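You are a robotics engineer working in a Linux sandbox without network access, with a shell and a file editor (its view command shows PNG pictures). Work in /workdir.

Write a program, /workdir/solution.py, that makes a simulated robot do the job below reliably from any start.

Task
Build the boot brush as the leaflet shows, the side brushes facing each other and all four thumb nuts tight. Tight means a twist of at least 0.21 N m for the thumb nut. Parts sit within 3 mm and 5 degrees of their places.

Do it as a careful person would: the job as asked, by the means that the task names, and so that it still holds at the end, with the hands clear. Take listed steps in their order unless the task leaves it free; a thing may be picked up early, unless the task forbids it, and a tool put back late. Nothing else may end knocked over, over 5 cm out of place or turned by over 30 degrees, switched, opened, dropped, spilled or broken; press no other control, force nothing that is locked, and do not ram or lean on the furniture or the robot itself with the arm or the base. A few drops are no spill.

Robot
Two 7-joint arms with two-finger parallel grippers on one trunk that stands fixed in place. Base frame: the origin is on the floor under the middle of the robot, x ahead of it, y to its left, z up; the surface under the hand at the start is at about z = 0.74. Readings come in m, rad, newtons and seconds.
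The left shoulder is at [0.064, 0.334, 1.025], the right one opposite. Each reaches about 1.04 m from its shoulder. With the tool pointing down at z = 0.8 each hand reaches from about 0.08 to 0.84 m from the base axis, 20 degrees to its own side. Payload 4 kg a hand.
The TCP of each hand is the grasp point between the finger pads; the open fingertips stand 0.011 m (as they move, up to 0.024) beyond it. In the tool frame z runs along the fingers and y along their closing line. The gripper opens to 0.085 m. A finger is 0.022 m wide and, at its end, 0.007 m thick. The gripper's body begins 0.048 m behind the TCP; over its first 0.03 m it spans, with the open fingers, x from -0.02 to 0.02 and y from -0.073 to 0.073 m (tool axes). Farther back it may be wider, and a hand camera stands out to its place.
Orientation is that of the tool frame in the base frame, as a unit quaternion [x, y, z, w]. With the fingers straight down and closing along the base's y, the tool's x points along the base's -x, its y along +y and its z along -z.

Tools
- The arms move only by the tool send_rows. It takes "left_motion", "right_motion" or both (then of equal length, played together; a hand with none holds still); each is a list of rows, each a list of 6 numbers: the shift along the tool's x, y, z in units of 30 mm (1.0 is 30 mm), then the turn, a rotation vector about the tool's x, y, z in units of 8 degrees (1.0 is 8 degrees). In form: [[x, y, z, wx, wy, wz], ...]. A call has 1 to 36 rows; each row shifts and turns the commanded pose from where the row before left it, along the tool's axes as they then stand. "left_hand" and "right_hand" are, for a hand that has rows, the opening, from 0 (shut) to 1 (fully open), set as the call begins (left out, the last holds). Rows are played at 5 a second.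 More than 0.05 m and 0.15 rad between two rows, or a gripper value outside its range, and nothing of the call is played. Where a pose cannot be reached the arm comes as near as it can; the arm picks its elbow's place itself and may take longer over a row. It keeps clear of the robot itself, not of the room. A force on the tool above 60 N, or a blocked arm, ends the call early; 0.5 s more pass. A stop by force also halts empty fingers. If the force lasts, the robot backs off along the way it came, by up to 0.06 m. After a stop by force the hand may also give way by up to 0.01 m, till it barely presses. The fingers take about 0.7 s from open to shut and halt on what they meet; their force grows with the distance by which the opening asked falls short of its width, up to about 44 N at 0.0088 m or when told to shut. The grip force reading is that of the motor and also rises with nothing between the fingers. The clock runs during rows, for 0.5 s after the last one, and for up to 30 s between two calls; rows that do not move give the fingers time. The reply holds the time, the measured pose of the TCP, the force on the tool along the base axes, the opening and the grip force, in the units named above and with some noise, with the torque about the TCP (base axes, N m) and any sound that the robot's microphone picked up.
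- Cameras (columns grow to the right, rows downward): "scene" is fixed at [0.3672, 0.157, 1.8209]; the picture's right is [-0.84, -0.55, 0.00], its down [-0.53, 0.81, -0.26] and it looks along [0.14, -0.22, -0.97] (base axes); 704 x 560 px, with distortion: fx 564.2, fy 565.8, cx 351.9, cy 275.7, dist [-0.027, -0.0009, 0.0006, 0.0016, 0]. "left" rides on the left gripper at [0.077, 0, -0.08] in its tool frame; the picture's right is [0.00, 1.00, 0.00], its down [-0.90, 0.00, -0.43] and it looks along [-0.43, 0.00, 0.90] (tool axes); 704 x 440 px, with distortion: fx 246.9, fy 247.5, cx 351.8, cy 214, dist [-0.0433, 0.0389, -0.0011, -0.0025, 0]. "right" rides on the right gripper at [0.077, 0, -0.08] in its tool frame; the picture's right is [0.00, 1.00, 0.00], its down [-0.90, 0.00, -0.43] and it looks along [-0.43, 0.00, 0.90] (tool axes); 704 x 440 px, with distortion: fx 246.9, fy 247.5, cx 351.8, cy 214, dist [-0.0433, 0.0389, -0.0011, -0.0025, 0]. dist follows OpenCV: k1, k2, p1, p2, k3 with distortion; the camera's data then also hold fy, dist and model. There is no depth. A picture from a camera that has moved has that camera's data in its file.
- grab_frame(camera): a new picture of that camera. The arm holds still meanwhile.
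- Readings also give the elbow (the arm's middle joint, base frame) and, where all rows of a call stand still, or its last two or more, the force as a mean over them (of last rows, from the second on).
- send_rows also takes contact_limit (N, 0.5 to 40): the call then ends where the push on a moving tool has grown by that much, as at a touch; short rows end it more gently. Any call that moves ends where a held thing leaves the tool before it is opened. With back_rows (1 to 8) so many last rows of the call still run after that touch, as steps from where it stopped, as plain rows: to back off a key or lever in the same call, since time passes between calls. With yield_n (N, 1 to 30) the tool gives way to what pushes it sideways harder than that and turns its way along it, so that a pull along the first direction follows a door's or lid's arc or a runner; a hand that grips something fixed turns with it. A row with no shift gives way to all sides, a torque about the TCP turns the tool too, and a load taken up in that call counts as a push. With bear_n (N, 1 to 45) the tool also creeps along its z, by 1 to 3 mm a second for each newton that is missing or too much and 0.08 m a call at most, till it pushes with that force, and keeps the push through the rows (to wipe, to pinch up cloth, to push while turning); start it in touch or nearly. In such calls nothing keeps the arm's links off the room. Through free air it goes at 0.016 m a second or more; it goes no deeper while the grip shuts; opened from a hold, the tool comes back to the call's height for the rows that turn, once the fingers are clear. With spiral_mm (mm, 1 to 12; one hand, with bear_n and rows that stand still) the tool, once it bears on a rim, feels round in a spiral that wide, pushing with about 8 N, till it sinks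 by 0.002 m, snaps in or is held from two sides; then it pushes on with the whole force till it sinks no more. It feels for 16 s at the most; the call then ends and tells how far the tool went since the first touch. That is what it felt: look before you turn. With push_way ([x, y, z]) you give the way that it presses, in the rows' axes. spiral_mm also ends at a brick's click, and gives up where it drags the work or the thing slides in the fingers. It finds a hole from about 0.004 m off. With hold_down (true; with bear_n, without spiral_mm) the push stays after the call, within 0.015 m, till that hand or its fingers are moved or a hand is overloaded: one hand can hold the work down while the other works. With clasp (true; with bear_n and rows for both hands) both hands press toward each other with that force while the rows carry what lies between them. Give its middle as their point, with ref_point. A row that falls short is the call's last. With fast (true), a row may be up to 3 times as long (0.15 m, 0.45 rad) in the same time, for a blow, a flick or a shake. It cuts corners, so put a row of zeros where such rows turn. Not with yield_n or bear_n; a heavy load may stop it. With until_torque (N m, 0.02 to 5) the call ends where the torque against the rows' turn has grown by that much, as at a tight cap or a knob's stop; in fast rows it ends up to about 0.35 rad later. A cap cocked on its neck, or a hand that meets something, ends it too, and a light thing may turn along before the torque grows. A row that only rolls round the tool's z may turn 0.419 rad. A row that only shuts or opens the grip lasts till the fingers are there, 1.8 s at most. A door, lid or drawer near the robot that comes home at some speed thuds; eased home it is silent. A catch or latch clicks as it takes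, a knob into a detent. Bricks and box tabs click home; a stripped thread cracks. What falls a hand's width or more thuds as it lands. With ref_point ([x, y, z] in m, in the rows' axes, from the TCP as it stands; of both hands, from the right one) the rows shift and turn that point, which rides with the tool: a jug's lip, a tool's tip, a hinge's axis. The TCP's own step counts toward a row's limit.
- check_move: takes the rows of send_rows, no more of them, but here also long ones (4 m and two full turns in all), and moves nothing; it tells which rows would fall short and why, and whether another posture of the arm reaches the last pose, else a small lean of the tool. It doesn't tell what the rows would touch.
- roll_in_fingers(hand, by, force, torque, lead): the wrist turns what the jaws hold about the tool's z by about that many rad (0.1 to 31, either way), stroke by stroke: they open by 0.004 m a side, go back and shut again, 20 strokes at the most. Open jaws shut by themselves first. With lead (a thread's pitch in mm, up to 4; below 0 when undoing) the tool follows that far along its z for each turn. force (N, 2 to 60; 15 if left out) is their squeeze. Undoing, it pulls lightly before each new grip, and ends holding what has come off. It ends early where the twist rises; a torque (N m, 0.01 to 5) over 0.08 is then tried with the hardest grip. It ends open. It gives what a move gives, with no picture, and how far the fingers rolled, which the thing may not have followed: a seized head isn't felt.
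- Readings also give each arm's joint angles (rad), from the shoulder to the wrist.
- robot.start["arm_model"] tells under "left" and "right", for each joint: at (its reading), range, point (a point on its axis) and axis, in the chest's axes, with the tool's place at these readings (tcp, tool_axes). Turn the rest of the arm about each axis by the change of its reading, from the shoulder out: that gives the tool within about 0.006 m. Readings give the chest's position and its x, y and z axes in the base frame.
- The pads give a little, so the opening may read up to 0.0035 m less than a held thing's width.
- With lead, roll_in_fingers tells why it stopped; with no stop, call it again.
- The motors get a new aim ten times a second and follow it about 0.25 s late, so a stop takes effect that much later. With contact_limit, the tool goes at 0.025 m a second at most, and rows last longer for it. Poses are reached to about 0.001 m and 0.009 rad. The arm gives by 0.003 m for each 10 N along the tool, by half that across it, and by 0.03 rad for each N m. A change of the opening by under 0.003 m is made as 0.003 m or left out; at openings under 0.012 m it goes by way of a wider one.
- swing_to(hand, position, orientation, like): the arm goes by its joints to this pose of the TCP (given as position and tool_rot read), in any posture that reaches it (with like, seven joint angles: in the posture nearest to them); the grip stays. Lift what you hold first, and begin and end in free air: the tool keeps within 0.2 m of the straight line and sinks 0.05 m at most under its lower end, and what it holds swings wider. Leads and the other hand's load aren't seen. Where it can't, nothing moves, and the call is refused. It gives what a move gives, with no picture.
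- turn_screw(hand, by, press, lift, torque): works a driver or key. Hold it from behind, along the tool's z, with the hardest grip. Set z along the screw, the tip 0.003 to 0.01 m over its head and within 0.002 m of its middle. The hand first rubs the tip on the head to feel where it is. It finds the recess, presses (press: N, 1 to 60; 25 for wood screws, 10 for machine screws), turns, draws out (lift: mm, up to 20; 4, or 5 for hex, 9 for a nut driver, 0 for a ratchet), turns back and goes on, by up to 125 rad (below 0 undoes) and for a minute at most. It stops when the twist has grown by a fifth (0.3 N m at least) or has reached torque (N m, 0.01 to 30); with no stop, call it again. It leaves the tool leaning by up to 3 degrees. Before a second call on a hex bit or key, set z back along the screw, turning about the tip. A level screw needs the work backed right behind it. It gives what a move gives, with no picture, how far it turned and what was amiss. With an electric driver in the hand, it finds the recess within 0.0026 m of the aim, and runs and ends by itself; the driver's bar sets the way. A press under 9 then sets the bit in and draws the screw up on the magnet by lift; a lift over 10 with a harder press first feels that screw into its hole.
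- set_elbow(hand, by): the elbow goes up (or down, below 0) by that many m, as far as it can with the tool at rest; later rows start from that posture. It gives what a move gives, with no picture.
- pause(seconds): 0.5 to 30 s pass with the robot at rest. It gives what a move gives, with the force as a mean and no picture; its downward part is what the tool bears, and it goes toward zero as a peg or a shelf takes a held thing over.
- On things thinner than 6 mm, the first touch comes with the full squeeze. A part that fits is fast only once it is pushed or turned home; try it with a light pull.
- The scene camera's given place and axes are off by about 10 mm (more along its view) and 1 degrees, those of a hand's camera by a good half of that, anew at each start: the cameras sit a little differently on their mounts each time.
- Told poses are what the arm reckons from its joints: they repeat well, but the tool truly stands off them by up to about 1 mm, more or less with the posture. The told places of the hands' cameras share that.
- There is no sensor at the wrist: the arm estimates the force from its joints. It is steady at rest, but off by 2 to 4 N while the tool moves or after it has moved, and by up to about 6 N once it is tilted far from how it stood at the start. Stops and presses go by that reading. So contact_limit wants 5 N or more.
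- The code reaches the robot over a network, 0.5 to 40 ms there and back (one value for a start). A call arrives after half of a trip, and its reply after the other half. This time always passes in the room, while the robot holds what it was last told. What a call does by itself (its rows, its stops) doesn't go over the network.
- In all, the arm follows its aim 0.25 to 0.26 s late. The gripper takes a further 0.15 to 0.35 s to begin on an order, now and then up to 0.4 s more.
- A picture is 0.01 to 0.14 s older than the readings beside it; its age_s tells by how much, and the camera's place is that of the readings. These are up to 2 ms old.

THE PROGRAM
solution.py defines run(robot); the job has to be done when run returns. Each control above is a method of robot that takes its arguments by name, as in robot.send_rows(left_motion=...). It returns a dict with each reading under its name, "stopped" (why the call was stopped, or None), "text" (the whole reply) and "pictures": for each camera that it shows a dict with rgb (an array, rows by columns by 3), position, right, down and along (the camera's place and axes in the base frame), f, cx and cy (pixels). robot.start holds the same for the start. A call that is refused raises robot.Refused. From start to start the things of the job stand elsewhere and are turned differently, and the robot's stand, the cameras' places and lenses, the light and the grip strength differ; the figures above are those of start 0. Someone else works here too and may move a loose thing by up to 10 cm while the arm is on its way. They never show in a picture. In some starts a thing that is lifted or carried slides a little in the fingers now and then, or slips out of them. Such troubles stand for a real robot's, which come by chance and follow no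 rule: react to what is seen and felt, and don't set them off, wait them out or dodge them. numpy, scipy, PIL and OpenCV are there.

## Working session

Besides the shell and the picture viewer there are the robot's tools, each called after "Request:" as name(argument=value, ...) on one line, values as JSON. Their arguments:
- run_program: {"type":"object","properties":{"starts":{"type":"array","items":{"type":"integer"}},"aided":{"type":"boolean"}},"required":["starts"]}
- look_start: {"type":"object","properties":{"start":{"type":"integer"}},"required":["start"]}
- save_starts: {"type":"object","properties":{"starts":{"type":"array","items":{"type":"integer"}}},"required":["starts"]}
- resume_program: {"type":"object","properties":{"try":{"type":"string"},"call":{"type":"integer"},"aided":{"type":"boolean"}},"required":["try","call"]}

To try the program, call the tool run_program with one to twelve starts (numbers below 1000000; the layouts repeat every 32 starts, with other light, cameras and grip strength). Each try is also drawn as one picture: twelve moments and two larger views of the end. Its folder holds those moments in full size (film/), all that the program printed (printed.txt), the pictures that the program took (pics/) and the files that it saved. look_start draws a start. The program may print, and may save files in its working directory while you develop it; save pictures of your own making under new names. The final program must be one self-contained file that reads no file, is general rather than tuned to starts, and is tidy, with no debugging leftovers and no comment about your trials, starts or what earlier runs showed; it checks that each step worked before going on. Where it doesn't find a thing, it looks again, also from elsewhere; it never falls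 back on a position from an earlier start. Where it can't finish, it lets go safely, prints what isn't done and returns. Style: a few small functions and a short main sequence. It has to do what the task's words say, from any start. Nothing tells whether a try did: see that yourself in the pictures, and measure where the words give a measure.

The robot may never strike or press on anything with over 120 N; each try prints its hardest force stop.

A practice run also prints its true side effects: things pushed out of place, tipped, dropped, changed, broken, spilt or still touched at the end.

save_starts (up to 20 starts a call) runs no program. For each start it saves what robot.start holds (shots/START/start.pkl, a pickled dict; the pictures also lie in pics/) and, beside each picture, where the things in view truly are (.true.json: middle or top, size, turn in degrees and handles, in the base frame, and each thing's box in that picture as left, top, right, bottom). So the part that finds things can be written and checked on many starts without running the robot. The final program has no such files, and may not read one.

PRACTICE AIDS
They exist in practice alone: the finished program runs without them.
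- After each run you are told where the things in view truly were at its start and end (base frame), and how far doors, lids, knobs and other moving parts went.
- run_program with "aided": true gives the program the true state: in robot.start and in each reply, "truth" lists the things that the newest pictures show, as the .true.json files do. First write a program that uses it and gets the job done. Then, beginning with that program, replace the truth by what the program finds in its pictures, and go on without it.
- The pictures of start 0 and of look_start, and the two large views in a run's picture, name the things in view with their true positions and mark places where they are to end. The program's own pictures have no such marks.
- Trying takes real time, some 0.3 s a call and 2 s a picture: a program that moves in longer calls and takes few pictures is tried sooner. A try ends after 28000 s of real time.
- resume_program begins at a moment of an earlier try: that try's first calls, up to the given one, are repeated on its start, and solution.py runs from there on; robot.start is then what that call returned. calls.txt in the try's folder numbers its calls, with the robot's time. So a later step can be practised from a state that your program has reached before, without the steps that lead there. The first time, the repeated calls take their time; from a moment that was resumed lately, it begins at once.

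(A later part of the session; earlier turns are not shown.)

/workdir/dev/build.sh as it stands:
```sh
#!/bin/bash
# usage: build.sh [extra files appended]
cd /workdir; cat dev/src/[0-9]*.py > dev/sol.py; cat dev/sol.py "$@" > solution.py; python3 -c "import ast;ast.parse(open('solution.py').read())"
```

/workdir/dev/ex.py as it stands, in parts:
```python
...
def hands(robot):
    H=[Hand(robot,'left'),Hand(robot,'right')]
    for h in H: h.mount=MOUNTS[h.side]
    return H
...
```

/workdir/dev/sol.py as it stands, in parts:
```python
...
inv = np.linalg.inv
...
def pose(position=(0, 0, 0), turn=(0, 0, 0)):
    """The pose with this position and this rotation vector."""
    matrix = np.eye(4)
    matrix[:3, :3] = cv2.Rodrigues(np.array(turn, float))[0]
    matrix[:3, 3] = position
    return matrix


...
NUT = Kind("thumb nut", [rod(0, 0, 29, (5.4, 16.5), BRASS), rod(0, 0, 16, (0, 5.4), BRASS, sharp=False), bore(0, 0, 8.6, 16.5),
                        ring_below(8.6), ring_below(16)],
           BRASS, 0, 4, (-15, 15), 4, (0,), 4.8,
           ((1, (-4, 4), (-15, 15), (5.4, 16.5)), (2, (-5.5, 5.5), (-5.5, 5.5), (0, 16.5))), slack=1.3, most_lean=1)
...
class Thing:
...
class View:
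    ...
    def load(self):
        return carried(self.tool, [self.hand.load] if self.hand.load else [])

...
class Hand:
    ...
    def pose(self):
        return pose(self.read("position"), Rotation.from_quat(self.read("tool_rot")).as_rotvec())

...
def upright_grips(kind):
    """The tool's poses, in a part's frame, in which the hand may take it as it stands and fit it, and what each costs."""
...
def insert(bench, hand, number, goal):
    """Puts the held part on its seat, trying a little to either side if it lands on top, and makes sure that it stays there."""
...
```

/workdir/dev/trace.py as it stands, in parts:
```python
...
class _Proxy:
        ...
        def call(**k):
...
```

```bash
cd /workdir && cat dev/mkresume.py; cat dev/nutlost.py | cut -c1-200; grep -n "press_home.*True above 13.6" -B8 -A8 runs/0[23]*/log.txt | cut -c1-210; sed -n 228,238p runs/028_start297/calls.txt
```

```text
from t65 import *
import zlib,base64
out={}
for a in sys.argv[1:]:
    d,k=a.split(':'); k=int(k); d='/workdir/runs/'+d
    b,L,st=load_bench(d,k,'state'); M={e['side']:e['mount'] for e in L}
    f=round(float(start(int(d.split('start')[1])%32)['arm_model']['left']['point'][0][0]),6)
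    r=L[k]['reading']; key=[list(map(float,r[L[k]['side']+'_position'])),L[k]['side']]
    out[d]=dict(st=st,M=M,table=np.packbits(b.table).tobytes(),foreign=b.foreign.astype(np.float32).tobytes(),key=key,t=r['time'])
    print(d,k,r['time'],[l.strip() for l in open(d+'/calls.txt') if abs(float(l.split()[1])-r['time'])<.06])
def plain(x):
    if isinstance(x,np.ndarray): return x.tolist()
    if isinstance(x,dict): return {k:plain(v) for k,v in x.items()}
    if isinstance(x,(list,tuple)): return [plain(v) for v in x]
    return x
blob=base64.b64encode(zlib.compress(pickle.dumps(plain(out)),9)).decode()
open('resume.py','w').write(f'''
import zlib as _z, base64 as _64, pickle as _pk
_STATES=_pk.loads(_z.decompress(_64.b64decode({blob!r})))
def _resumed(b):
    S=min(_STATES.values(),key=lambda S:norm(np.array(b.hands[0].reading[S['key'][1]+'_position'])-S['key'][0])+abs(S['t']-b.hands[0].reading['time'])*.001); st=S['st']
    KN={{k.name:k for k in (BASE,SOLE,BAR,BLOCK,SPACER,SIDE,NUT)}}; KN['rack']=RACK
    for h in b.hands: h.mount=np.array(S['M'][h.side])
    b.base=Thing(BASE,np.array(st['base'])); b.loose=[Thing(KN[n],np.array(p)) for n,p in st['loose']]
    b.strays=[Thing(KN[n],np.array(p)) for n,p in st['strays']]
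    b.fitted={{n:Thing(KN[k],np.array(p)) for n,(k,p) in st['fitted'].items()}}
    b.table=np.unpackbits(np.frombuffer(S['table'],np.uint8)).reshape(GRID)>0; b.foreign=np.frombuffer(S['foreign'],np.float32).reshape(GRID).copy()
    return True
Bench.survey=_resumed
def tighten(bench,number): return True
_fp=fit_part
def fit_part(bench,number):
    return number>max(bench.fitted,default=0) and number>=_UPTO(bench) or _fp(bench,number)
_U=[]
def _UPTO(b):
    if not _U: _U.append(max(b.fitted)+2)
    return _U[0]
''')
# ---- development only: pretends that a tightened nut is not seen
_ONCE=[]
_nh=nut_height
def nut_height(bench,hand,number):
    r=_nh(bench,hand,number)
    if r[1]<2.5*MM and not _ONCE:
        _ONCE.append(1); bench.strays.append(Thing(NUT,bench.base.pose@bench.fitted.pop(number).pose))
        raise Setback("forced: a thumb nut is not seen on its post")
    return r
_fp2=fit_part
def fit_part(bench,number): return number>10 or _fp2(bench,number)
runs/031_start354/log.txt-137-  check_load [v31 cpu0.3] sole brush slid(tool axes) [ 0.11 -0.13 -0.51] [ 0.   -0.02  0.03] edges 0.66 true-est [-1.83 -0.86 -8.06] yaw -4.0 tilt 1
runs/031_start354/log.txt-138-  refit_base [v31 cpu0.3] seat moved [0.12 0.24 0.07] [ 0.04  0.15 -0.05] edges 0.84 0.89
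runs/031_start354/log.txt-139-    #110 t237 r 2  p[595.2  52.1 790.7] w36.1 F[1.1 0.4 2.3]     
runs/031_start354/log.txt-140-    #111 t238 r 2  p[592.7  51.4 791.4] w36.1 F[ 0.3 -0.4  2.5]     
runs/031_start354/log.txt-141-    #112 t239 r 2  p[595.5  52.1 790.4] w36.1 F[ 1.7 -0.2  3.5]     
runs/031_start354/log.txt-142-    #113 t240 r 2  p[594.9  51.5 790.8] w36.1 F[4.6 0.5 3.1]     
runs/031_start354/log.txt-143-    #114 t242 r 11 {'contact_limit': 16} p[595.1  51.9 780.4] w36.1 F[ 2.6 -0.5  3.3] STOP stopped in row 9 (right hand): the force on the tool changed    
runs/031_start354/log.txt-144-    #116 t245 r 5 {'contact_limit': 10} p[595.4  51.7 786.2] w36.1 F[ 2.6  0.9 -0.1] STOP stopped in row 5 (right hand): the force on the tool changed    
runs/031_start354/log.txt:145:  press_home [v31 cpu0.0] True above 13.6 aside [ 1.35 -0.09]
runs/031_start354/log.txt-146-    #118 t249 r 5 {'right_hand': 0.519} p[595.4  51.6 787.8] w43.9 F[-0.8  0.4  0.2]     
runs/031_start354/log.txt-147-    #119 t250 r 4  p[595.2  51.7 881.2] w43.9 F[-0.5 -0.9  0.6]     
runs/031_start354/log.txt-148-  seen_at [v32 cpu0.0] True sole brush edges 0.76 [ 0.01 -0.68  0.29] [-0.12  0.03 -0.57] true-est [ 0.02 -0.48 -0.55] yaw -3.0 tilt 0
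runs/031_start354/log.txt-149-== 2 sole brush (fitted)
runs/031_start354/log.txt-150-== 3 mud bar
runs/031_start354/log.txt-151-  choose_plan [v32 cpu0.2] left mud bar at [707.72 402.98 740.  ] h119.37 s0.00 lean 0/0 off [-0.    0.   59.23] w4+8 goal [607.11 227.68 745.7 ] h177.12 s0.00 cost 0.05
runs/031_start354/log.txt-152-    #121 t255 r 21  p[ 480.2 -529.9 1050.1] w43.9 F[-0.9  0.1  0.3]     
runs/031_start354/log.txt-153-    #122 t259 l 12 {'left_hand': 1.0} p[708.1 403.  881.2] w85.1 F[-0.3 -0.3  3.2]     
228 460.1 s send_rows
229 461.2 s send_rows
230 461.2 s grab_frame
231 462.5 s send_rows
232 465.3 s send_rows
233 467.2 s send_rows
234 473.1 s send_rows
235 473.1 s grab_frame
236 475.2 s send_rows
237 475.2 s grab_frame
238 477.3 s send_rows
```

```bash
cd /workdir/dev && OMP_NUM_THREADS=1 python3 mkresume.py 028_start297:68 && cat > slid.py <<'EOF'

_first=[]
_fp3=fit_part
def fit_part(bench,number):
    if number==10 and not _first:
        _first.append(1)
        hand=bench.hands[1]; grips,costs=upright_grips(NUT); hand.load=Thing(NUT,inv(grips[costs.argmin()]))
        bench.call(hand)
        insert(bench,hand,10,hand.pose@hand.load.pose); return False
    return _fp3(bench,number)
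EOF
cd .. && bash dev/build.sh dev/dbg.py dev/trace.py dev/resume.py dev/slid.py
```

```text
/workdir/runs/028_start297 68 473.1 ['234 473.1 s send_rows', '235 473.1 s grab_frame']
```

Request:
resume_program(try="028_start297", call=234, aided=true)

```text
start 297: the program ran to its end; ended at 531 s after 40 calls; force stops 0; side effects: none; picture: runs/053_start297/film.png
truly, at the start (base frame, m): boot brush base middle [0.598, 0.0, 0.79], turned -90.0 degrees; sole brush middle [0.45, 0.204, 0.759], turned -48.0 degrees; sole brush middle [0.547, 0.327, 0.759], turned -84.0 degrees; sole brush middle [0.648, 0.423, 0.759], turned -119.0 degrees; mud bar middle [0.755, 0.271, 0.771], turned -62.0 degrees; side brush middle [0.611, 0.206, 0.76], turned -90.0 degrees; side brush middle [0.665, -0.222, 0.76], turned -115.0 degrees; post spacer middle [0.762, 0.036, 0.757], turned 178.0 degrees; post spacer middle [0.578, -0.342, 0.757], turned 166.0 degrees; post spacer middle [0.833, -0.246, 0.757], turned 138.0 degrees; post spacer middle [0.769, -0.343, 0.757], turned -67.0 degrees; thumb nut middle [0.431, -0.242, 0.748], turned -93.0 degrees; thumb nut middle [0.431, -0.14, 0.748], turned -180.0 degrees; thumb nut middle [0.534, -0.449, 0.748], turned -70.0 degrees; thumb nut middle [0.506, -0.173, 0.748], turned 159.0 degrees
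truly, at the end (base frame, m): boot brush base middle [0.598, 0.0, 0.79], turned -90.0 degrees; sole brush middle [0.555, 0.0, 0.773], turned -90.0 degrees; sole brush middle [0.68, 0.0, 0.773], turned -90.0 degrees; sole brush middle [0.617, 0.0, 0.773], turned 90.0 degrees; mud bar middle [0.503, 0.0, 0.777], turned -90.0 degrees; side brush middle [0.611, 0.086, 0.809], turned -90.0 degrees; side brush middle [0.611, -0.085, 0.809], turned 90.0 degrees; post spacer middle [0.55, 0.1, 0.772], turned 177.0 degrees; post spacer middle [0.55, -0.1, 0.771], turned -119.0 degrees; post spacer middle [0.67, 0.1, 0.772], turned 153.0 degrees; post spacer middle [0.67, -0.1, 0.771], turned 8.0 degrees; thumb nut middle [0.55, 0.1, 0.845], turned -79.0 degrees; thumb nut middle [0.431, -0.14, 0.748], turned -180.0 degrees; thumb nut middle [0.55, -0.1, 0.845], turned -60.0 degrees; thumb nut middle [0.506, -0.173, 0.748], turned 159.0 degrees
```

```bash
cd /workdir && bash dev/build.sh && cut -c1-190 runs/053_start297/log.txt | head -70
```

```text
  draw_base_near [v-1 cpu0.1] [617.64   1.32 740.  ] h0.17 s0.00
== 0 sole brush (fitted)
== 1 sole brush (fitted)
== 2 sole brush (fitted)
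== 3 mud bar (fitted)
== 4 spacer (fitted)
== 5 spacer (fitted)
== 6 spacer (fitted)
== 7 spacer (fitted)
== 8 side brush (fitted)
== 9 side brush (fitted)
    #1 t474 r 2  p[551.6 -98.6 897.2] w28.8 F[ 0.1 -1.8 -0.1]     
  check_load [v0 cpu0.3] thumb nut slid(tool axes) [0.91 0.22 0.71] [-0.03  0.04 -0.01] edges 0.82 true-est [-0.55  0.68 -1.34] yaw -59.0 tilt 0
  refit_base [v0 cpu0.4] seat moved [-1.23 -1.56 -0.32] [-0.1   0.06 -0.1 ] edges 0.64 0.76
    #3 t476 r 2  p[ 548.6 -100.3  898. ] w28.8 F[ 1.4 -1.2 -0.9]     
  check_load [v1 cpu0.4] thumb nut slid(tool axes) [-0.03  0.02 -0.  ] [-0.01  0.07 -0.01] edges 0.83 true-est [-0.55  0.41 -1.14] yaw -59.0 tilt 0
  refit_base [v1 cpu0.5] seat moved [ 0.66 -0.22 -0.46] [-0.1   0.07  0.06] edges 0.68 0.79
    #5 t478 r 2  p[ 548.7 -100.3  877.8] w28.8 F[-0.7 -0.9  0.4]     
    #6 t480 r 9 {'contact_limit': 8} p[549.6 -99.9 867.2] w28.8 F[ 0.2 -1.8  2.3] STOP stopped in row 7 (right hand): the force on the tool changed    
    #8 t483 r 5 {'contact_limit': 10} p[ 549.1 -100.1  877.5] w28.8 F[-1.3 -1.1 -1.2]     
  press_home [v1 cpu0.0] False above 12.6 aside [-0.05 -0.17]
    #9 t484 r 2  p[ 548.7 -100.7  897.5] w28.8 F[ 0.8 -0.9 -1.2]     
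  check_load [v2 cpu0.4] thumb nut slid(tool axes) [0.21 0.04 0.18] [-0.01  0.07 -0.  ] edges 0.8 true-est [-0.97  0.69 -1.46] yaw -59.0 tilt 0
  refit_base [v2 cpu0.5] seat moved [ 0.11 -0.28 -0.22] [-0.06  0.05 -0.06] edges 0.69 0.84
    #11 t486 r 2  p[ 547.7 -101.   878.5] w28.8 F[ 1.  -2.2 -0.2]     
    #12 t487 r 9 {'contact_limit': 8} p[ 549.1 -100.2  867.1] w28.8 F[ 3.  -0.5  2.7] STOP stopped in row 7 (right hand): the force on the tool changed    
    #14 t490 r 5 {'contact_limit': 10} p[ 548.9 -100.2  866.9] w28.8 F[3.7 0.2 1. ] STOP stopped in row 4 (right hand): the force on the tool changed    
  press_home [v2 cpu0.0] True above 1.6 aside [ 1.45 -0.2 ]
    #16 t493 r 5 {'right_hand': 0.433} p[ 547.9 -100.7  867.2] w37.2 F[ 0.9 -0.9  1.2]     
    #17 t494 r 2  p[ 547.6 -100.5  887.5] w37.2 F[-0.3  0.  -0.8]     
  seen_at [v3 cpu0.0] True thumb nut edges 0.91 [ 0.69 -0.15 -0.17] [ 0.65  1.13 -0.  ] true-est [0.78 0.39 0.95] yaw -60.0 tilt 0
== 10 thumb nut (fitted)
== 11 thumb nut
  choose_plan [v3 cpu0.4] right thumb nut at [ 430.45 -242.34  740.  ] h0.00 s0.00 lean 0/0 off [ 0.  -0.  28.4] w30+8 goal [549.92  99.8  836.2 ] h30.10 s0.00 cost 0.01
    #19 t497 r 9 {'right_hand': 1.0} p[ 431.  -243.5  881.8] w85.3 F[-0.7 -1.   0.7]     
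  observe [v4 cpu0.1] 4
  seen_at [v4 cpu0.0] True thumb nut edges 0.99 [ 0.01 -0.    0.  ] [0.   0.   0.06] true-est [ 0.4   0.34 -0.25] yaw -93.0 tilt 0
    #21 t500 r 5 {'right_hand': 0.541} p[ 431.1 -243.3  881.8] w46.4 F[-0.6 -1.1  0.7]     
    #22 t501 r 3 {'right_hand': 0.541} p[ 430.2 -241.2  818. ] w46.4 F[-0.7 -0.9  1.1]     
  observe [v5 cpu0.1] 4
  seen_at [v5 cpu0.0] True thumb nut edges 0.96 [-0.  0.  0.] [ 0.   0.  -0.1] true-est [ 0.55  0.18 -0.25] yaw -93.0 tilt 0
  approach [v5 cpu0.9] right thumb nut at [ 430.45 -242.18  740.  ] h-0.04 s0.00 lean 0/0 off [ 0.  -0.  28.4] w30+8 goal [549.92  99.8  836.2 ] h45.10 s0.00 cost 0.00 true-est [ 0.55  0.18 
    #24 t502 r 2  p[ 430.7 -242.8  818.3] w46.4 F[-0.1 -0.9  0.2]     
    #25 t505 r 3 {'contact_limit': 10} p[ 430.4 -242.5  768.2] w46.4 F[1.1 0.7 1.9]     
    #26 t507 r 5 {'right_hand': 0.0} p[ 430.3 -242.6  768.2] w30.0 F[0.9 0.3 1.8]     
    #27 t514 r 29  p[549.5 100.  896.6] w30.0 F[-0.2 -1.3 -0.3]     
  check_load [v6 cpu0.4] thumb nut slid(tool axes) [-0.32  0.17 -0.22] [ 0.    0.07 -0.  ] edges 0.83 true-est [0.27 1.08 0.13] yaw -78.0 tilt 0
  refit_base [v6 cpu0.5] seat moved [ 0.35 -0.38  0.26] [-0.09  0.1  -0.07] edges 0.62 0.57
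    #29 t516 r 2  p[550.4  99.7 897.4] w30.0 F[ 0.2  0.1 -1.4]     
  check_load [v7 cpu0.4] thumb nut slid(tool axes) [-0.03  0.03 -0.01] [ 0.01  0.07 -0.  ] edges 0.85 true-est [0.43 0.56 0.32] yaw -78.0 tilt 0
  refit_base [v7 cpu0.5] seat moved [-0.23  0.23  0.11] [-0.06  0.11  0.01] edges 0.63 0.58
    #31 t518 r 2  p[549.7  99.  877.1] w30.0 F[ 0.1  0.1 -0.1]     
    #32 t519 r 2  p[550.7 100.1 877.1] w30.0 F[ 0.6 -0.5 -1.6]     
    #33 t520 r 2  p[550.2  99.1 877.3] w30.0 F[ 0.3  0.2 -0.2]     
    #34 t521 r 9 {'contact_limit': 8} p[549.7  99.9 864.6] w30.0 F[ 0.  -0.3  2.6] STOP stopped in row 6 (right hand): the force on the tool changed    
  press_home [v7 cpu0.0] True above 0.3 aside [-0.05 -0.51]
    #36 t524 r 5 {'right_hand': 0.447} p[550.8  99.5 864.4] w38.0 F[-0.1 -0.8  0.4]     
    #37 t525 r 2  p[550.2  99.9 884.2] w38.0 F[ 0.7 -0.8  1. ]     
  seen_at [v8 cpu0.0] True thumb nut edges 0.89 [0.11 0.57 0.17] [-0.36 -1.42 -0.07] true-est [0.21 0.23 0.27] yaw -79.0 tilt 0
== 11 thumb nut (fitted)
    #39 t526 r 2  p[550.5  99.7 905.2] w38.0 F[ 0.  -1.2 -0.1]     
    #40 t531 r 22  p[ 481.3 -529.8 1049.6] w38.0 F[ 0.1  0.2 -0.2]     
The boot brush is built.
END sim 531.4 real 97.9747703075409
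```

```bash
cd /workdir && sed -i 's/hand.load=Thing(NUT,inv(grips/hand.load=Thing(NUT,pose((-0.0005,0,0))@inv(grips/' dev/slid.py && bash dev/build.sh dev/dbg.py dev/trace.py dev/resume.py dev/slid.py
```

```text
(no output)
```

Request:
resume_program(try="028_start297", call=234, aided=true)

```text
start 297: the program ran to its end; ended at 531 s after 41 calls; force stops 0; side effects: none; picture: runs/054_start297/film.png
truly, at the start (base frame, m): boot brush base middle [0.598, 0.0, 0.79], turned -90.0 degrees; sole brush middle [0.45, 0.204, 0.759], turned -48.0 degrees; sole brush middle [0.547, 0.327, 0.759], turned -84.0 degrees; sole brush middle [0.648, 0.423, 0.759], turned -119.0 degrees; mud bar middle [0.755, 0.271, 0.771], turned -62.0 degrees; side brush middle [0.611, 0.206, 0.76], turned -90.0 degrees; side brush middle [0.665, -0.222, 0.76], turned -115.0 degrees; post spacer middle [0.762, 0.036, 0.757], turned 178.0 degrees; post spacer middle [0.578, -0.342, 0.757], turned 166.0 degrees; post spacer middle [0.833, -0.246, 0.757], turned 138.0 degrees; post spacer middle [0.769, -0.343, 0.757], turned -67.0 degrees; thumb nut middle [0.431, -0.242, 0.748], turned -93.0 degrees; thumb nut middle [0.431, -0.14, 0.748], turned -180.0 degrees; thumb nut middle [0.534, -0.449, 0.748], turned -70.0 degrees; thumb nut middle [0.506, -0.173, 0.748], turned 159.0 degrees
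truly, at the end (base frame, m): boot brush base middle [0.599, 0.0, 0.79], turned -90.0 degrees; sole brush middle [0.555, 0.0, 0.773], turned -90.0 degrees; sole brush middle [0.68, 0.0, 0.773], turned -90.0 degrees; sole brush middle [0.617, 0.0, 0.773], turned 90.0 degrees; mud bar middle [0.503, 0.0, 0.777], turned -90.0 degrees; side brush middle [0.611, 0.086, 0.809], turned -90.0 degrees; side brush middle [0.611, -0.085, 0.809], turned 90.0 degrees; post spacer middle [0.55, 0.1, 0.772], turned 177.0 degrees; post spacer middle [0.55, -0.1, 0.771], turned -119.0 degrees; post spacer middle [0.67, 0.1, 0.772], turned 153.0 degrees; post spacer middle [0.67, -0.1, 0.771], turned 8.0 degrees; thumb nut middle [0.55, 0.1, 0.845], turned -82.0 degrees; thumb nut middle [0.431, -0.14, 0.748], turned -180.0 degrees; thumb nut middle [0.55, -0.1, 0.845], turned -58.0 degrees; thumb nut middle [0.506, -0.173, 0.748], turned 159.0 degrees
```

```bash
cd /workdir && bash dev/build.sh && cut -c1-190 runs/054_start297/log.txt | sed -n 12,32p
```

```text
    #1 t474 r 2  p[551.5 -98.7 897.2] w29.6 F[ 0.  -1.5 -0.3]     
  check_load [v0 cpu0.4] thumb nut slid(tool axes) [-0.12  0.18 -0.07] [-0.03  0.09 -0.01] edges 0.73 true-est [1.02 1.06 0.88] yaw -55.0 tilt 0
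  refit_base [v0 cpu0.4] seat moved [-1.33 -1.67 -0.61] [-0.19  0.1  -0.13] edges 0.68 0.69
    #3 t476 r 2  p[ 550.8 -100.3  896.9] w29.6 F[ 1.1 -0.4 -0.5]     
  check_load [v1 cpu0.4] thumb nut slid(tool axes) [-0.01  0.03  0.02] [-0.01  0.09 -0.  ] edges 0.8 true-est [0.69 0.69 1.2 ] yaw -55.0 tilt 0
  refit_base [v1 cpu0.4] seat moved [ 0.8  -0.15 -0.48] [-0.07  0.07  0.06] edges 0.67 0.79
    #5 t478 r 2  p[549.8 -99.9 876.7] w29.6 F[ 0.6 -0.7  0. ]     
    #6 t479 r 2  p[ 551.2 -100.1  876.6] w29.6 F[ 0.2 -1.4 -0.5]     
    #7 t480 r 2  p[ 551.1 -100.3  877.5] w29.6 F[ 0.1 -1.2 -1.1]     
    #8 t481 r 2  p[550.1 -99.7 877. ] w29.6 F[-0.2 -1.6 -1. ]     
    #9 t483 r 9 {'contact_limit': 8} p[550.8 -99.7 864.4] w29.1 F[-0.2 -0.8  2.5] STOP stopped in row 7 (right hand): the force on the tool changed    
  press_home [v1 cpu0.0] True above 0.3 aside [ 0.21 -0.21]
    #11 t486 r 5 {'right_hand': 0.436} p[550.8 -99.7 864.5] w37.2 F[ 0.1 -0.7  1.9]     
    #12 t487 r 2  p[550.5 -99.6 884.3] w37.2 F[-0.4 -0.9  0.2]     
  seen_at [v2 cpu0.0] True thumb nut edges 0.92 [ 0.24 -0.23  0.61] [ 0.51  1.29 -0.05] true-est [0.41 0.17 0.43] yaw -58.0 tilt 0
== 10 thumb nut (fitted)
== 11 thumb nut
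  choose_plan [v2 cpu0.4] right thumb nut at [ 430.45 -242.34  740.  ] h0.00 s0.00 lean 0/0 off [ 0.  -0.  28.4] w30+8 goal [549.83  99.83 836.2 ] h30.03 s0.00 cost 0.01
    #14 t490 r 9 {'right_hand': 1.0} p[ 430.9 -242.8  880.4] w85.3 F[ 1.5  0.7 -0.3]     
  observe [v3 cpu0.1] 4
  seen_at [v3 cpu0.0] True thumb nut edges 0.97 [ 0. -0.  0.] [0.   0.   0.01] true-est [ 0.32  0.1  -0.25] yaw -93.0 tilt 0
```

```bash
cd /workdir && sed -i 's/pose((-0.0005,0,0))/pose((0,0,-0.0035))/' dev/slid.py && bash dev/build.sh dev/dbg.py dev/trace.py dev/resume.py dev/slid.py
```

```text
(no output)
```

Request:
resume_program(try="028_start297", call=234, aided=true)

```text
start 297: the program ran to its end; ended at 540 s after 34 calls; force stops 0; side effects: none; picture: runs/055_start297/film.png
truly, at the start (base frame, m): boot brush base middle [0.598, 0.0, 0.79], turned -90.0 degrees; sole brush middle [0.45, 0.204, 0.759], turned -48.0 degrees; sole brush middle [0.547, 0.327, 0.759], turned -84.0 degrees; sole brush middle [0.648, 0.423, 0.759], turned -119.0 degrees; mud bar middle [0.755, 0.271, 0.771], turned -62.0 degrees; side brush middle [0.611, 0.206, 0.76], turned -90.0 degrees; side brush middle [0.665, -0.222, 0.76], turned -115.0 degrees; post spacer middle [0.762, 0.036, 0.757], turned 178.0 degrees; post spacer middle [0.578, -0.342, 0.757], turned 166.0 degrees; post spacer middle [0.833, -0.246, 0.757], turned 138.0 degrees; post spacer middle [0.769, -0.343, 0.757], turned -67.0 degrees; thumb nut middle [0.431, -0.242, 0.748], turned -93.0 degrees; thumb nut middle [0.431, -0.14, 0.748], turned -180.0 degrees; thumb nut middle [0.534, -0.449, 0.748], turned -70.0 degrees; thumb nut middle [0.506, -0.173, 0.748], turned 159.0 degrees
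truly, at the end (base frame, m): boot brush base middle [0.599, 0.0, 0.79], turned -90.0 degrees; sole brush middle [0.555, 0.0, 0.773], turned -90.0 degrees; sole brush middle [0.68, 0.0, 0.773], turned -90.0 degrees; sole brush middle [0.617, 0.0, 0.773], turned 90.0 degrees; mud bar middle [0.503, 0.0, 0.777], turned -90.0 degrees; side brush middle [0.611, 0.086, 0.809], turned -90.0 degrees; side brush middle [0.611, -0.085, 0.809], turned 90.0 degrees; post spacer middle [0.55, 0.1, 0.772], turned 177.0 degrees; post spacer middle [0.55, -0.1, 0.771], turned -119.0 degrees; post spacer middle [0.67, 0.1, 0.771], turned 153.0 degrees; post spacer middle [0.67, -0.1, 0.771], turned 8.0 degrees; thumb nut middle [0.55, -0.1, 0.845], turned -93.0 degrees; thumb nut middle [0.431, -0.14, 0.748], turned -180.0 degrees; thumb nut middle [0.441, -0.02, 0.748], turned -41.0 degrees; thumb nut middle [0.506, -0.173, 0.748], turned 159.0 degrees
```

```bash
cd /workdir && bash dev/build.sh && cut -c1-190 runs/055_start297/log.txt | sed -n 12,75p
```

```text
    #1 t474 r 2  p[551.4 -99.3 893.9] w29.6 F[ 0.2 -0.7  1.6]     
  check_load SETBACK the thumb nut has slid in the fingers
Setback: the thumb nut has slid in the fingers.
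== recover
    #3 t476 r 2  p[551.3 -98.5 913.5] w29.6 F[-0.4 -2.5  0.1]     
  resting_pose [v0 cpu0.2] [440. -20. 740.] h-150.00 s0.00 can_stand True
    #4 t479 r 14  p[440.7 -20.4 794.5] w29.6 F[ 0.3 -1.8 -0.9]     
    #5 t482 r 15 {'contact_limit': 7} p[441.3 -20.2 767.9] w29.6 F[-0.6 -1.3  2.4] STOP stopped in row 12 (right hand): the force on the tool change    
    #7 t485 r 5 {'right_hand': 0.442} p[441.3 -20.1 767.9] w37.6 F[ 0.2 -1.4  1.9]     
    #8 t487 r 7  p[441.5 -19.8 817.8] w37.6 F[ 0.  -1.1 -0.8]     
    #9 t488 r 3  p[440.5 -19.7 881.1] w37.6 F[ 1.2 -0.9 -0.9]     
  observe [v1 cpu0.2] 5
  seen_at [v1 cpu0.0] True thumb nut edges 0.94 [ 0.   -0.01  0.  ] [0.   0.   0.05] true-est [-0.13  0.55 -0.25] yaw -41.0 tilt 0
    #11 t493 r 18  p[ 480.1 -530.  1049.7] w37.6 F[ 0.  -0.1  0.2]     
    #12 t499 l 27 {'left_hand': 1.0} p[569.7  -1.2 940.8] w85.3 F[ 1.6 -1.   1.4]     
  place_base [v2 cpu0.8] True edges 0.72 [-0.12 -0.52  0.  ] [ 0.    0.   -0.17]
== 10 thumb nut
  choose_plan [v2 cpu0.5] right thumb nut at [ 430.39 -242.69  740.  ] h0.00 s0.00 lean 0/0 off [ 0.  -0.  28.4] w30+8 goal [550.62 -99.19 836.2 ] h15.00 s0.00 cost 0.01
    #14 t507 l 27  p[ 482.   530.4 1047.5] w85.3 F[ 0.8 -2.8  1.7]     
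    #15 t510 r 13 {'right_hand': 1.0} p[ 430.7 -242.5  882. ] w85.3 F[ 1.  -1.3  1.6]     
  observe [v3 cpu0.1] 5
  seen_at [v3 cpu0.0] True thumb nut edges 0.95 [-0.01  0.01  0.  ] [ 0.    0.   -0.08] true-est [ 0.52  0.24 -0.25] yaw -93.0 tilt 0
    #17 t513 r 5 {'right_hand': 0.541} p[ 430.8 -242.7  882.2] w46.4 F[ 1.  -1.2  1.6]     
    #18 t514 r 6 {'right_hand': 0.541} p[ 430.5 -242.   818. ] w46.4 F[-0.4 -1.2  0.3]     
  observe [v4 cpu0.1] 5
  seen_at [v4 cpu0.0] True thumb nut edges 0.96 [ 0. -0.  0.] [ 0.    0.   -0.02] true-est [ 0.71  0.35 -0.25] yaw -93.0 tilt 0
  approach [v4 cpu0.8] right thumb nut at [ 430.29 -242.35  740.  ] h-0.10 s0.00 lean 0/0 off [ 0.  -0.  28.4] w30+8 goal [550.62 -99.19 836.2 ] h30.00 s0.00 cost 0.00 true-est [ 0.71  0.35 
    #20 t516 r 2  p[ 430.6 -242.1  818.3] w46.4 F[-0.5 -1.2  0.3]     
    #21 t518 r 3 {'contact_limit': 10} p[ 430.2 -242.6  768.8] w46.4 F[ 1.  -0.6  3.9]     
    #22 t521 r 5 {'right_hand': 0.0} p[ 430.4 -242.7  768.9] w30.0 F[ 1.1 -0.7  3.9]     
    #23 t525 r 19  p[550.  -99.1 897.5] w30.0 F[-0.3 -1.2 -1.2]     
  check_load [v5 cpu0.4] thumb nut slid(tool axes) [-0.2   0.21 -0.13] [-0.01  0.08 -0.01] edges 0.83 true-est [0.07 0.27 0.02] yaw -93.0 tilt 1
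  refit_base [v5 cpu0.5] seat moved [-1.11 -0.9  -0.67] [-0.1  -0.01  0.02] edges 0.73 0.71
    #25 t527 r 2  p[550.1 -99.7 897.8] w30.0 F[ 0.6 -1.4 -1.5]     
  check_load [v6 cpu0.3] thumb nut slid(tool axes) [-0.    0.    0.02] [ 0.01  0.08 -0.  ] edges 0.83 true-est [-0.11  1.01 -0.26] yaw -93.0 tilt 0
  refit_base [v6 cpu0.4] seat moved [ 0.62 -0.34 -0.32] [-0.06  0.04  0.07] edges 0.73 0.8
    #27 t529 r 2  p[ 549.6 -100.1  876.3] w30.0 F[ 0.3 -1.5  1.1]     
    #28 t531 r 9 {'contact_limit': 8} p[ 549.7 -100.1  865.2] w30.0 F[-0.6 -1.2  2.7] STOP stopped in row 7 (right hand): the force on the tool changed    
  press_home [v6 cpu0.0] True above 0.5 aside [-0.17 -0.22]
    #30 t534 r 5 {'right_hand': 0.447} p[ 549.5 -100.3  864.9] w38.0 F[-0.1 -1.5  0.7]     
    #31 t535 r 2  p[ 549.3 -100.6  885.3] w38.0 F[ 0.7 -0.8 -0.2]     
  seen_at [v7 cpu0.0] True thumb nut edges 0.91 [0.06 0.29 0.3 ] [-0.32 -1.47 -0.02] true-est [0.37 0.26 0.58] yaw -93.0 tilt 0
== 10 thumb nut (fitted)
    #33 t536 r 2  p[549.4 -99.8 905.3] w38.0 F[-0.4  0.3 -0.8]     
    #34 t540 r 16  p[ 479.9 -531.1 1050.2] w38.0 F[ 1.7 -0.6 -0.1]     
The boot brush is built.
END sim 539.9 real 75.03452563285828
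```

```bash
cd /workdir && bash dev/build.sh && cp solution.py dev/clean_v9.py && cp -r dev/src dev/src_v9 && diff dev/clean_v8.py solution.py
```

```text
1786c1786
<     """The pose of a small part without a slight shift along the line of sight, which one picture cannot tell."""
---
>     """The pose of a small part. One picture hardly tells its distance, so that is kept unless the part is seen to have slid."""
1789c1789,1793
<     return pose(-along) @ frame if norm(along) < 3.5 * MM and norm(shift - along) < 1.3 * MM else frame
---
>     if norm(shift - along) < 1.3 * MM:
>         return pose(-along) @ frame
>     if kind is NUT:     # it goes on so short a way that only its true height tells whether it is on its post
>         raise Setback("the thumb nut has slid in the fingers")
>     return frame
```

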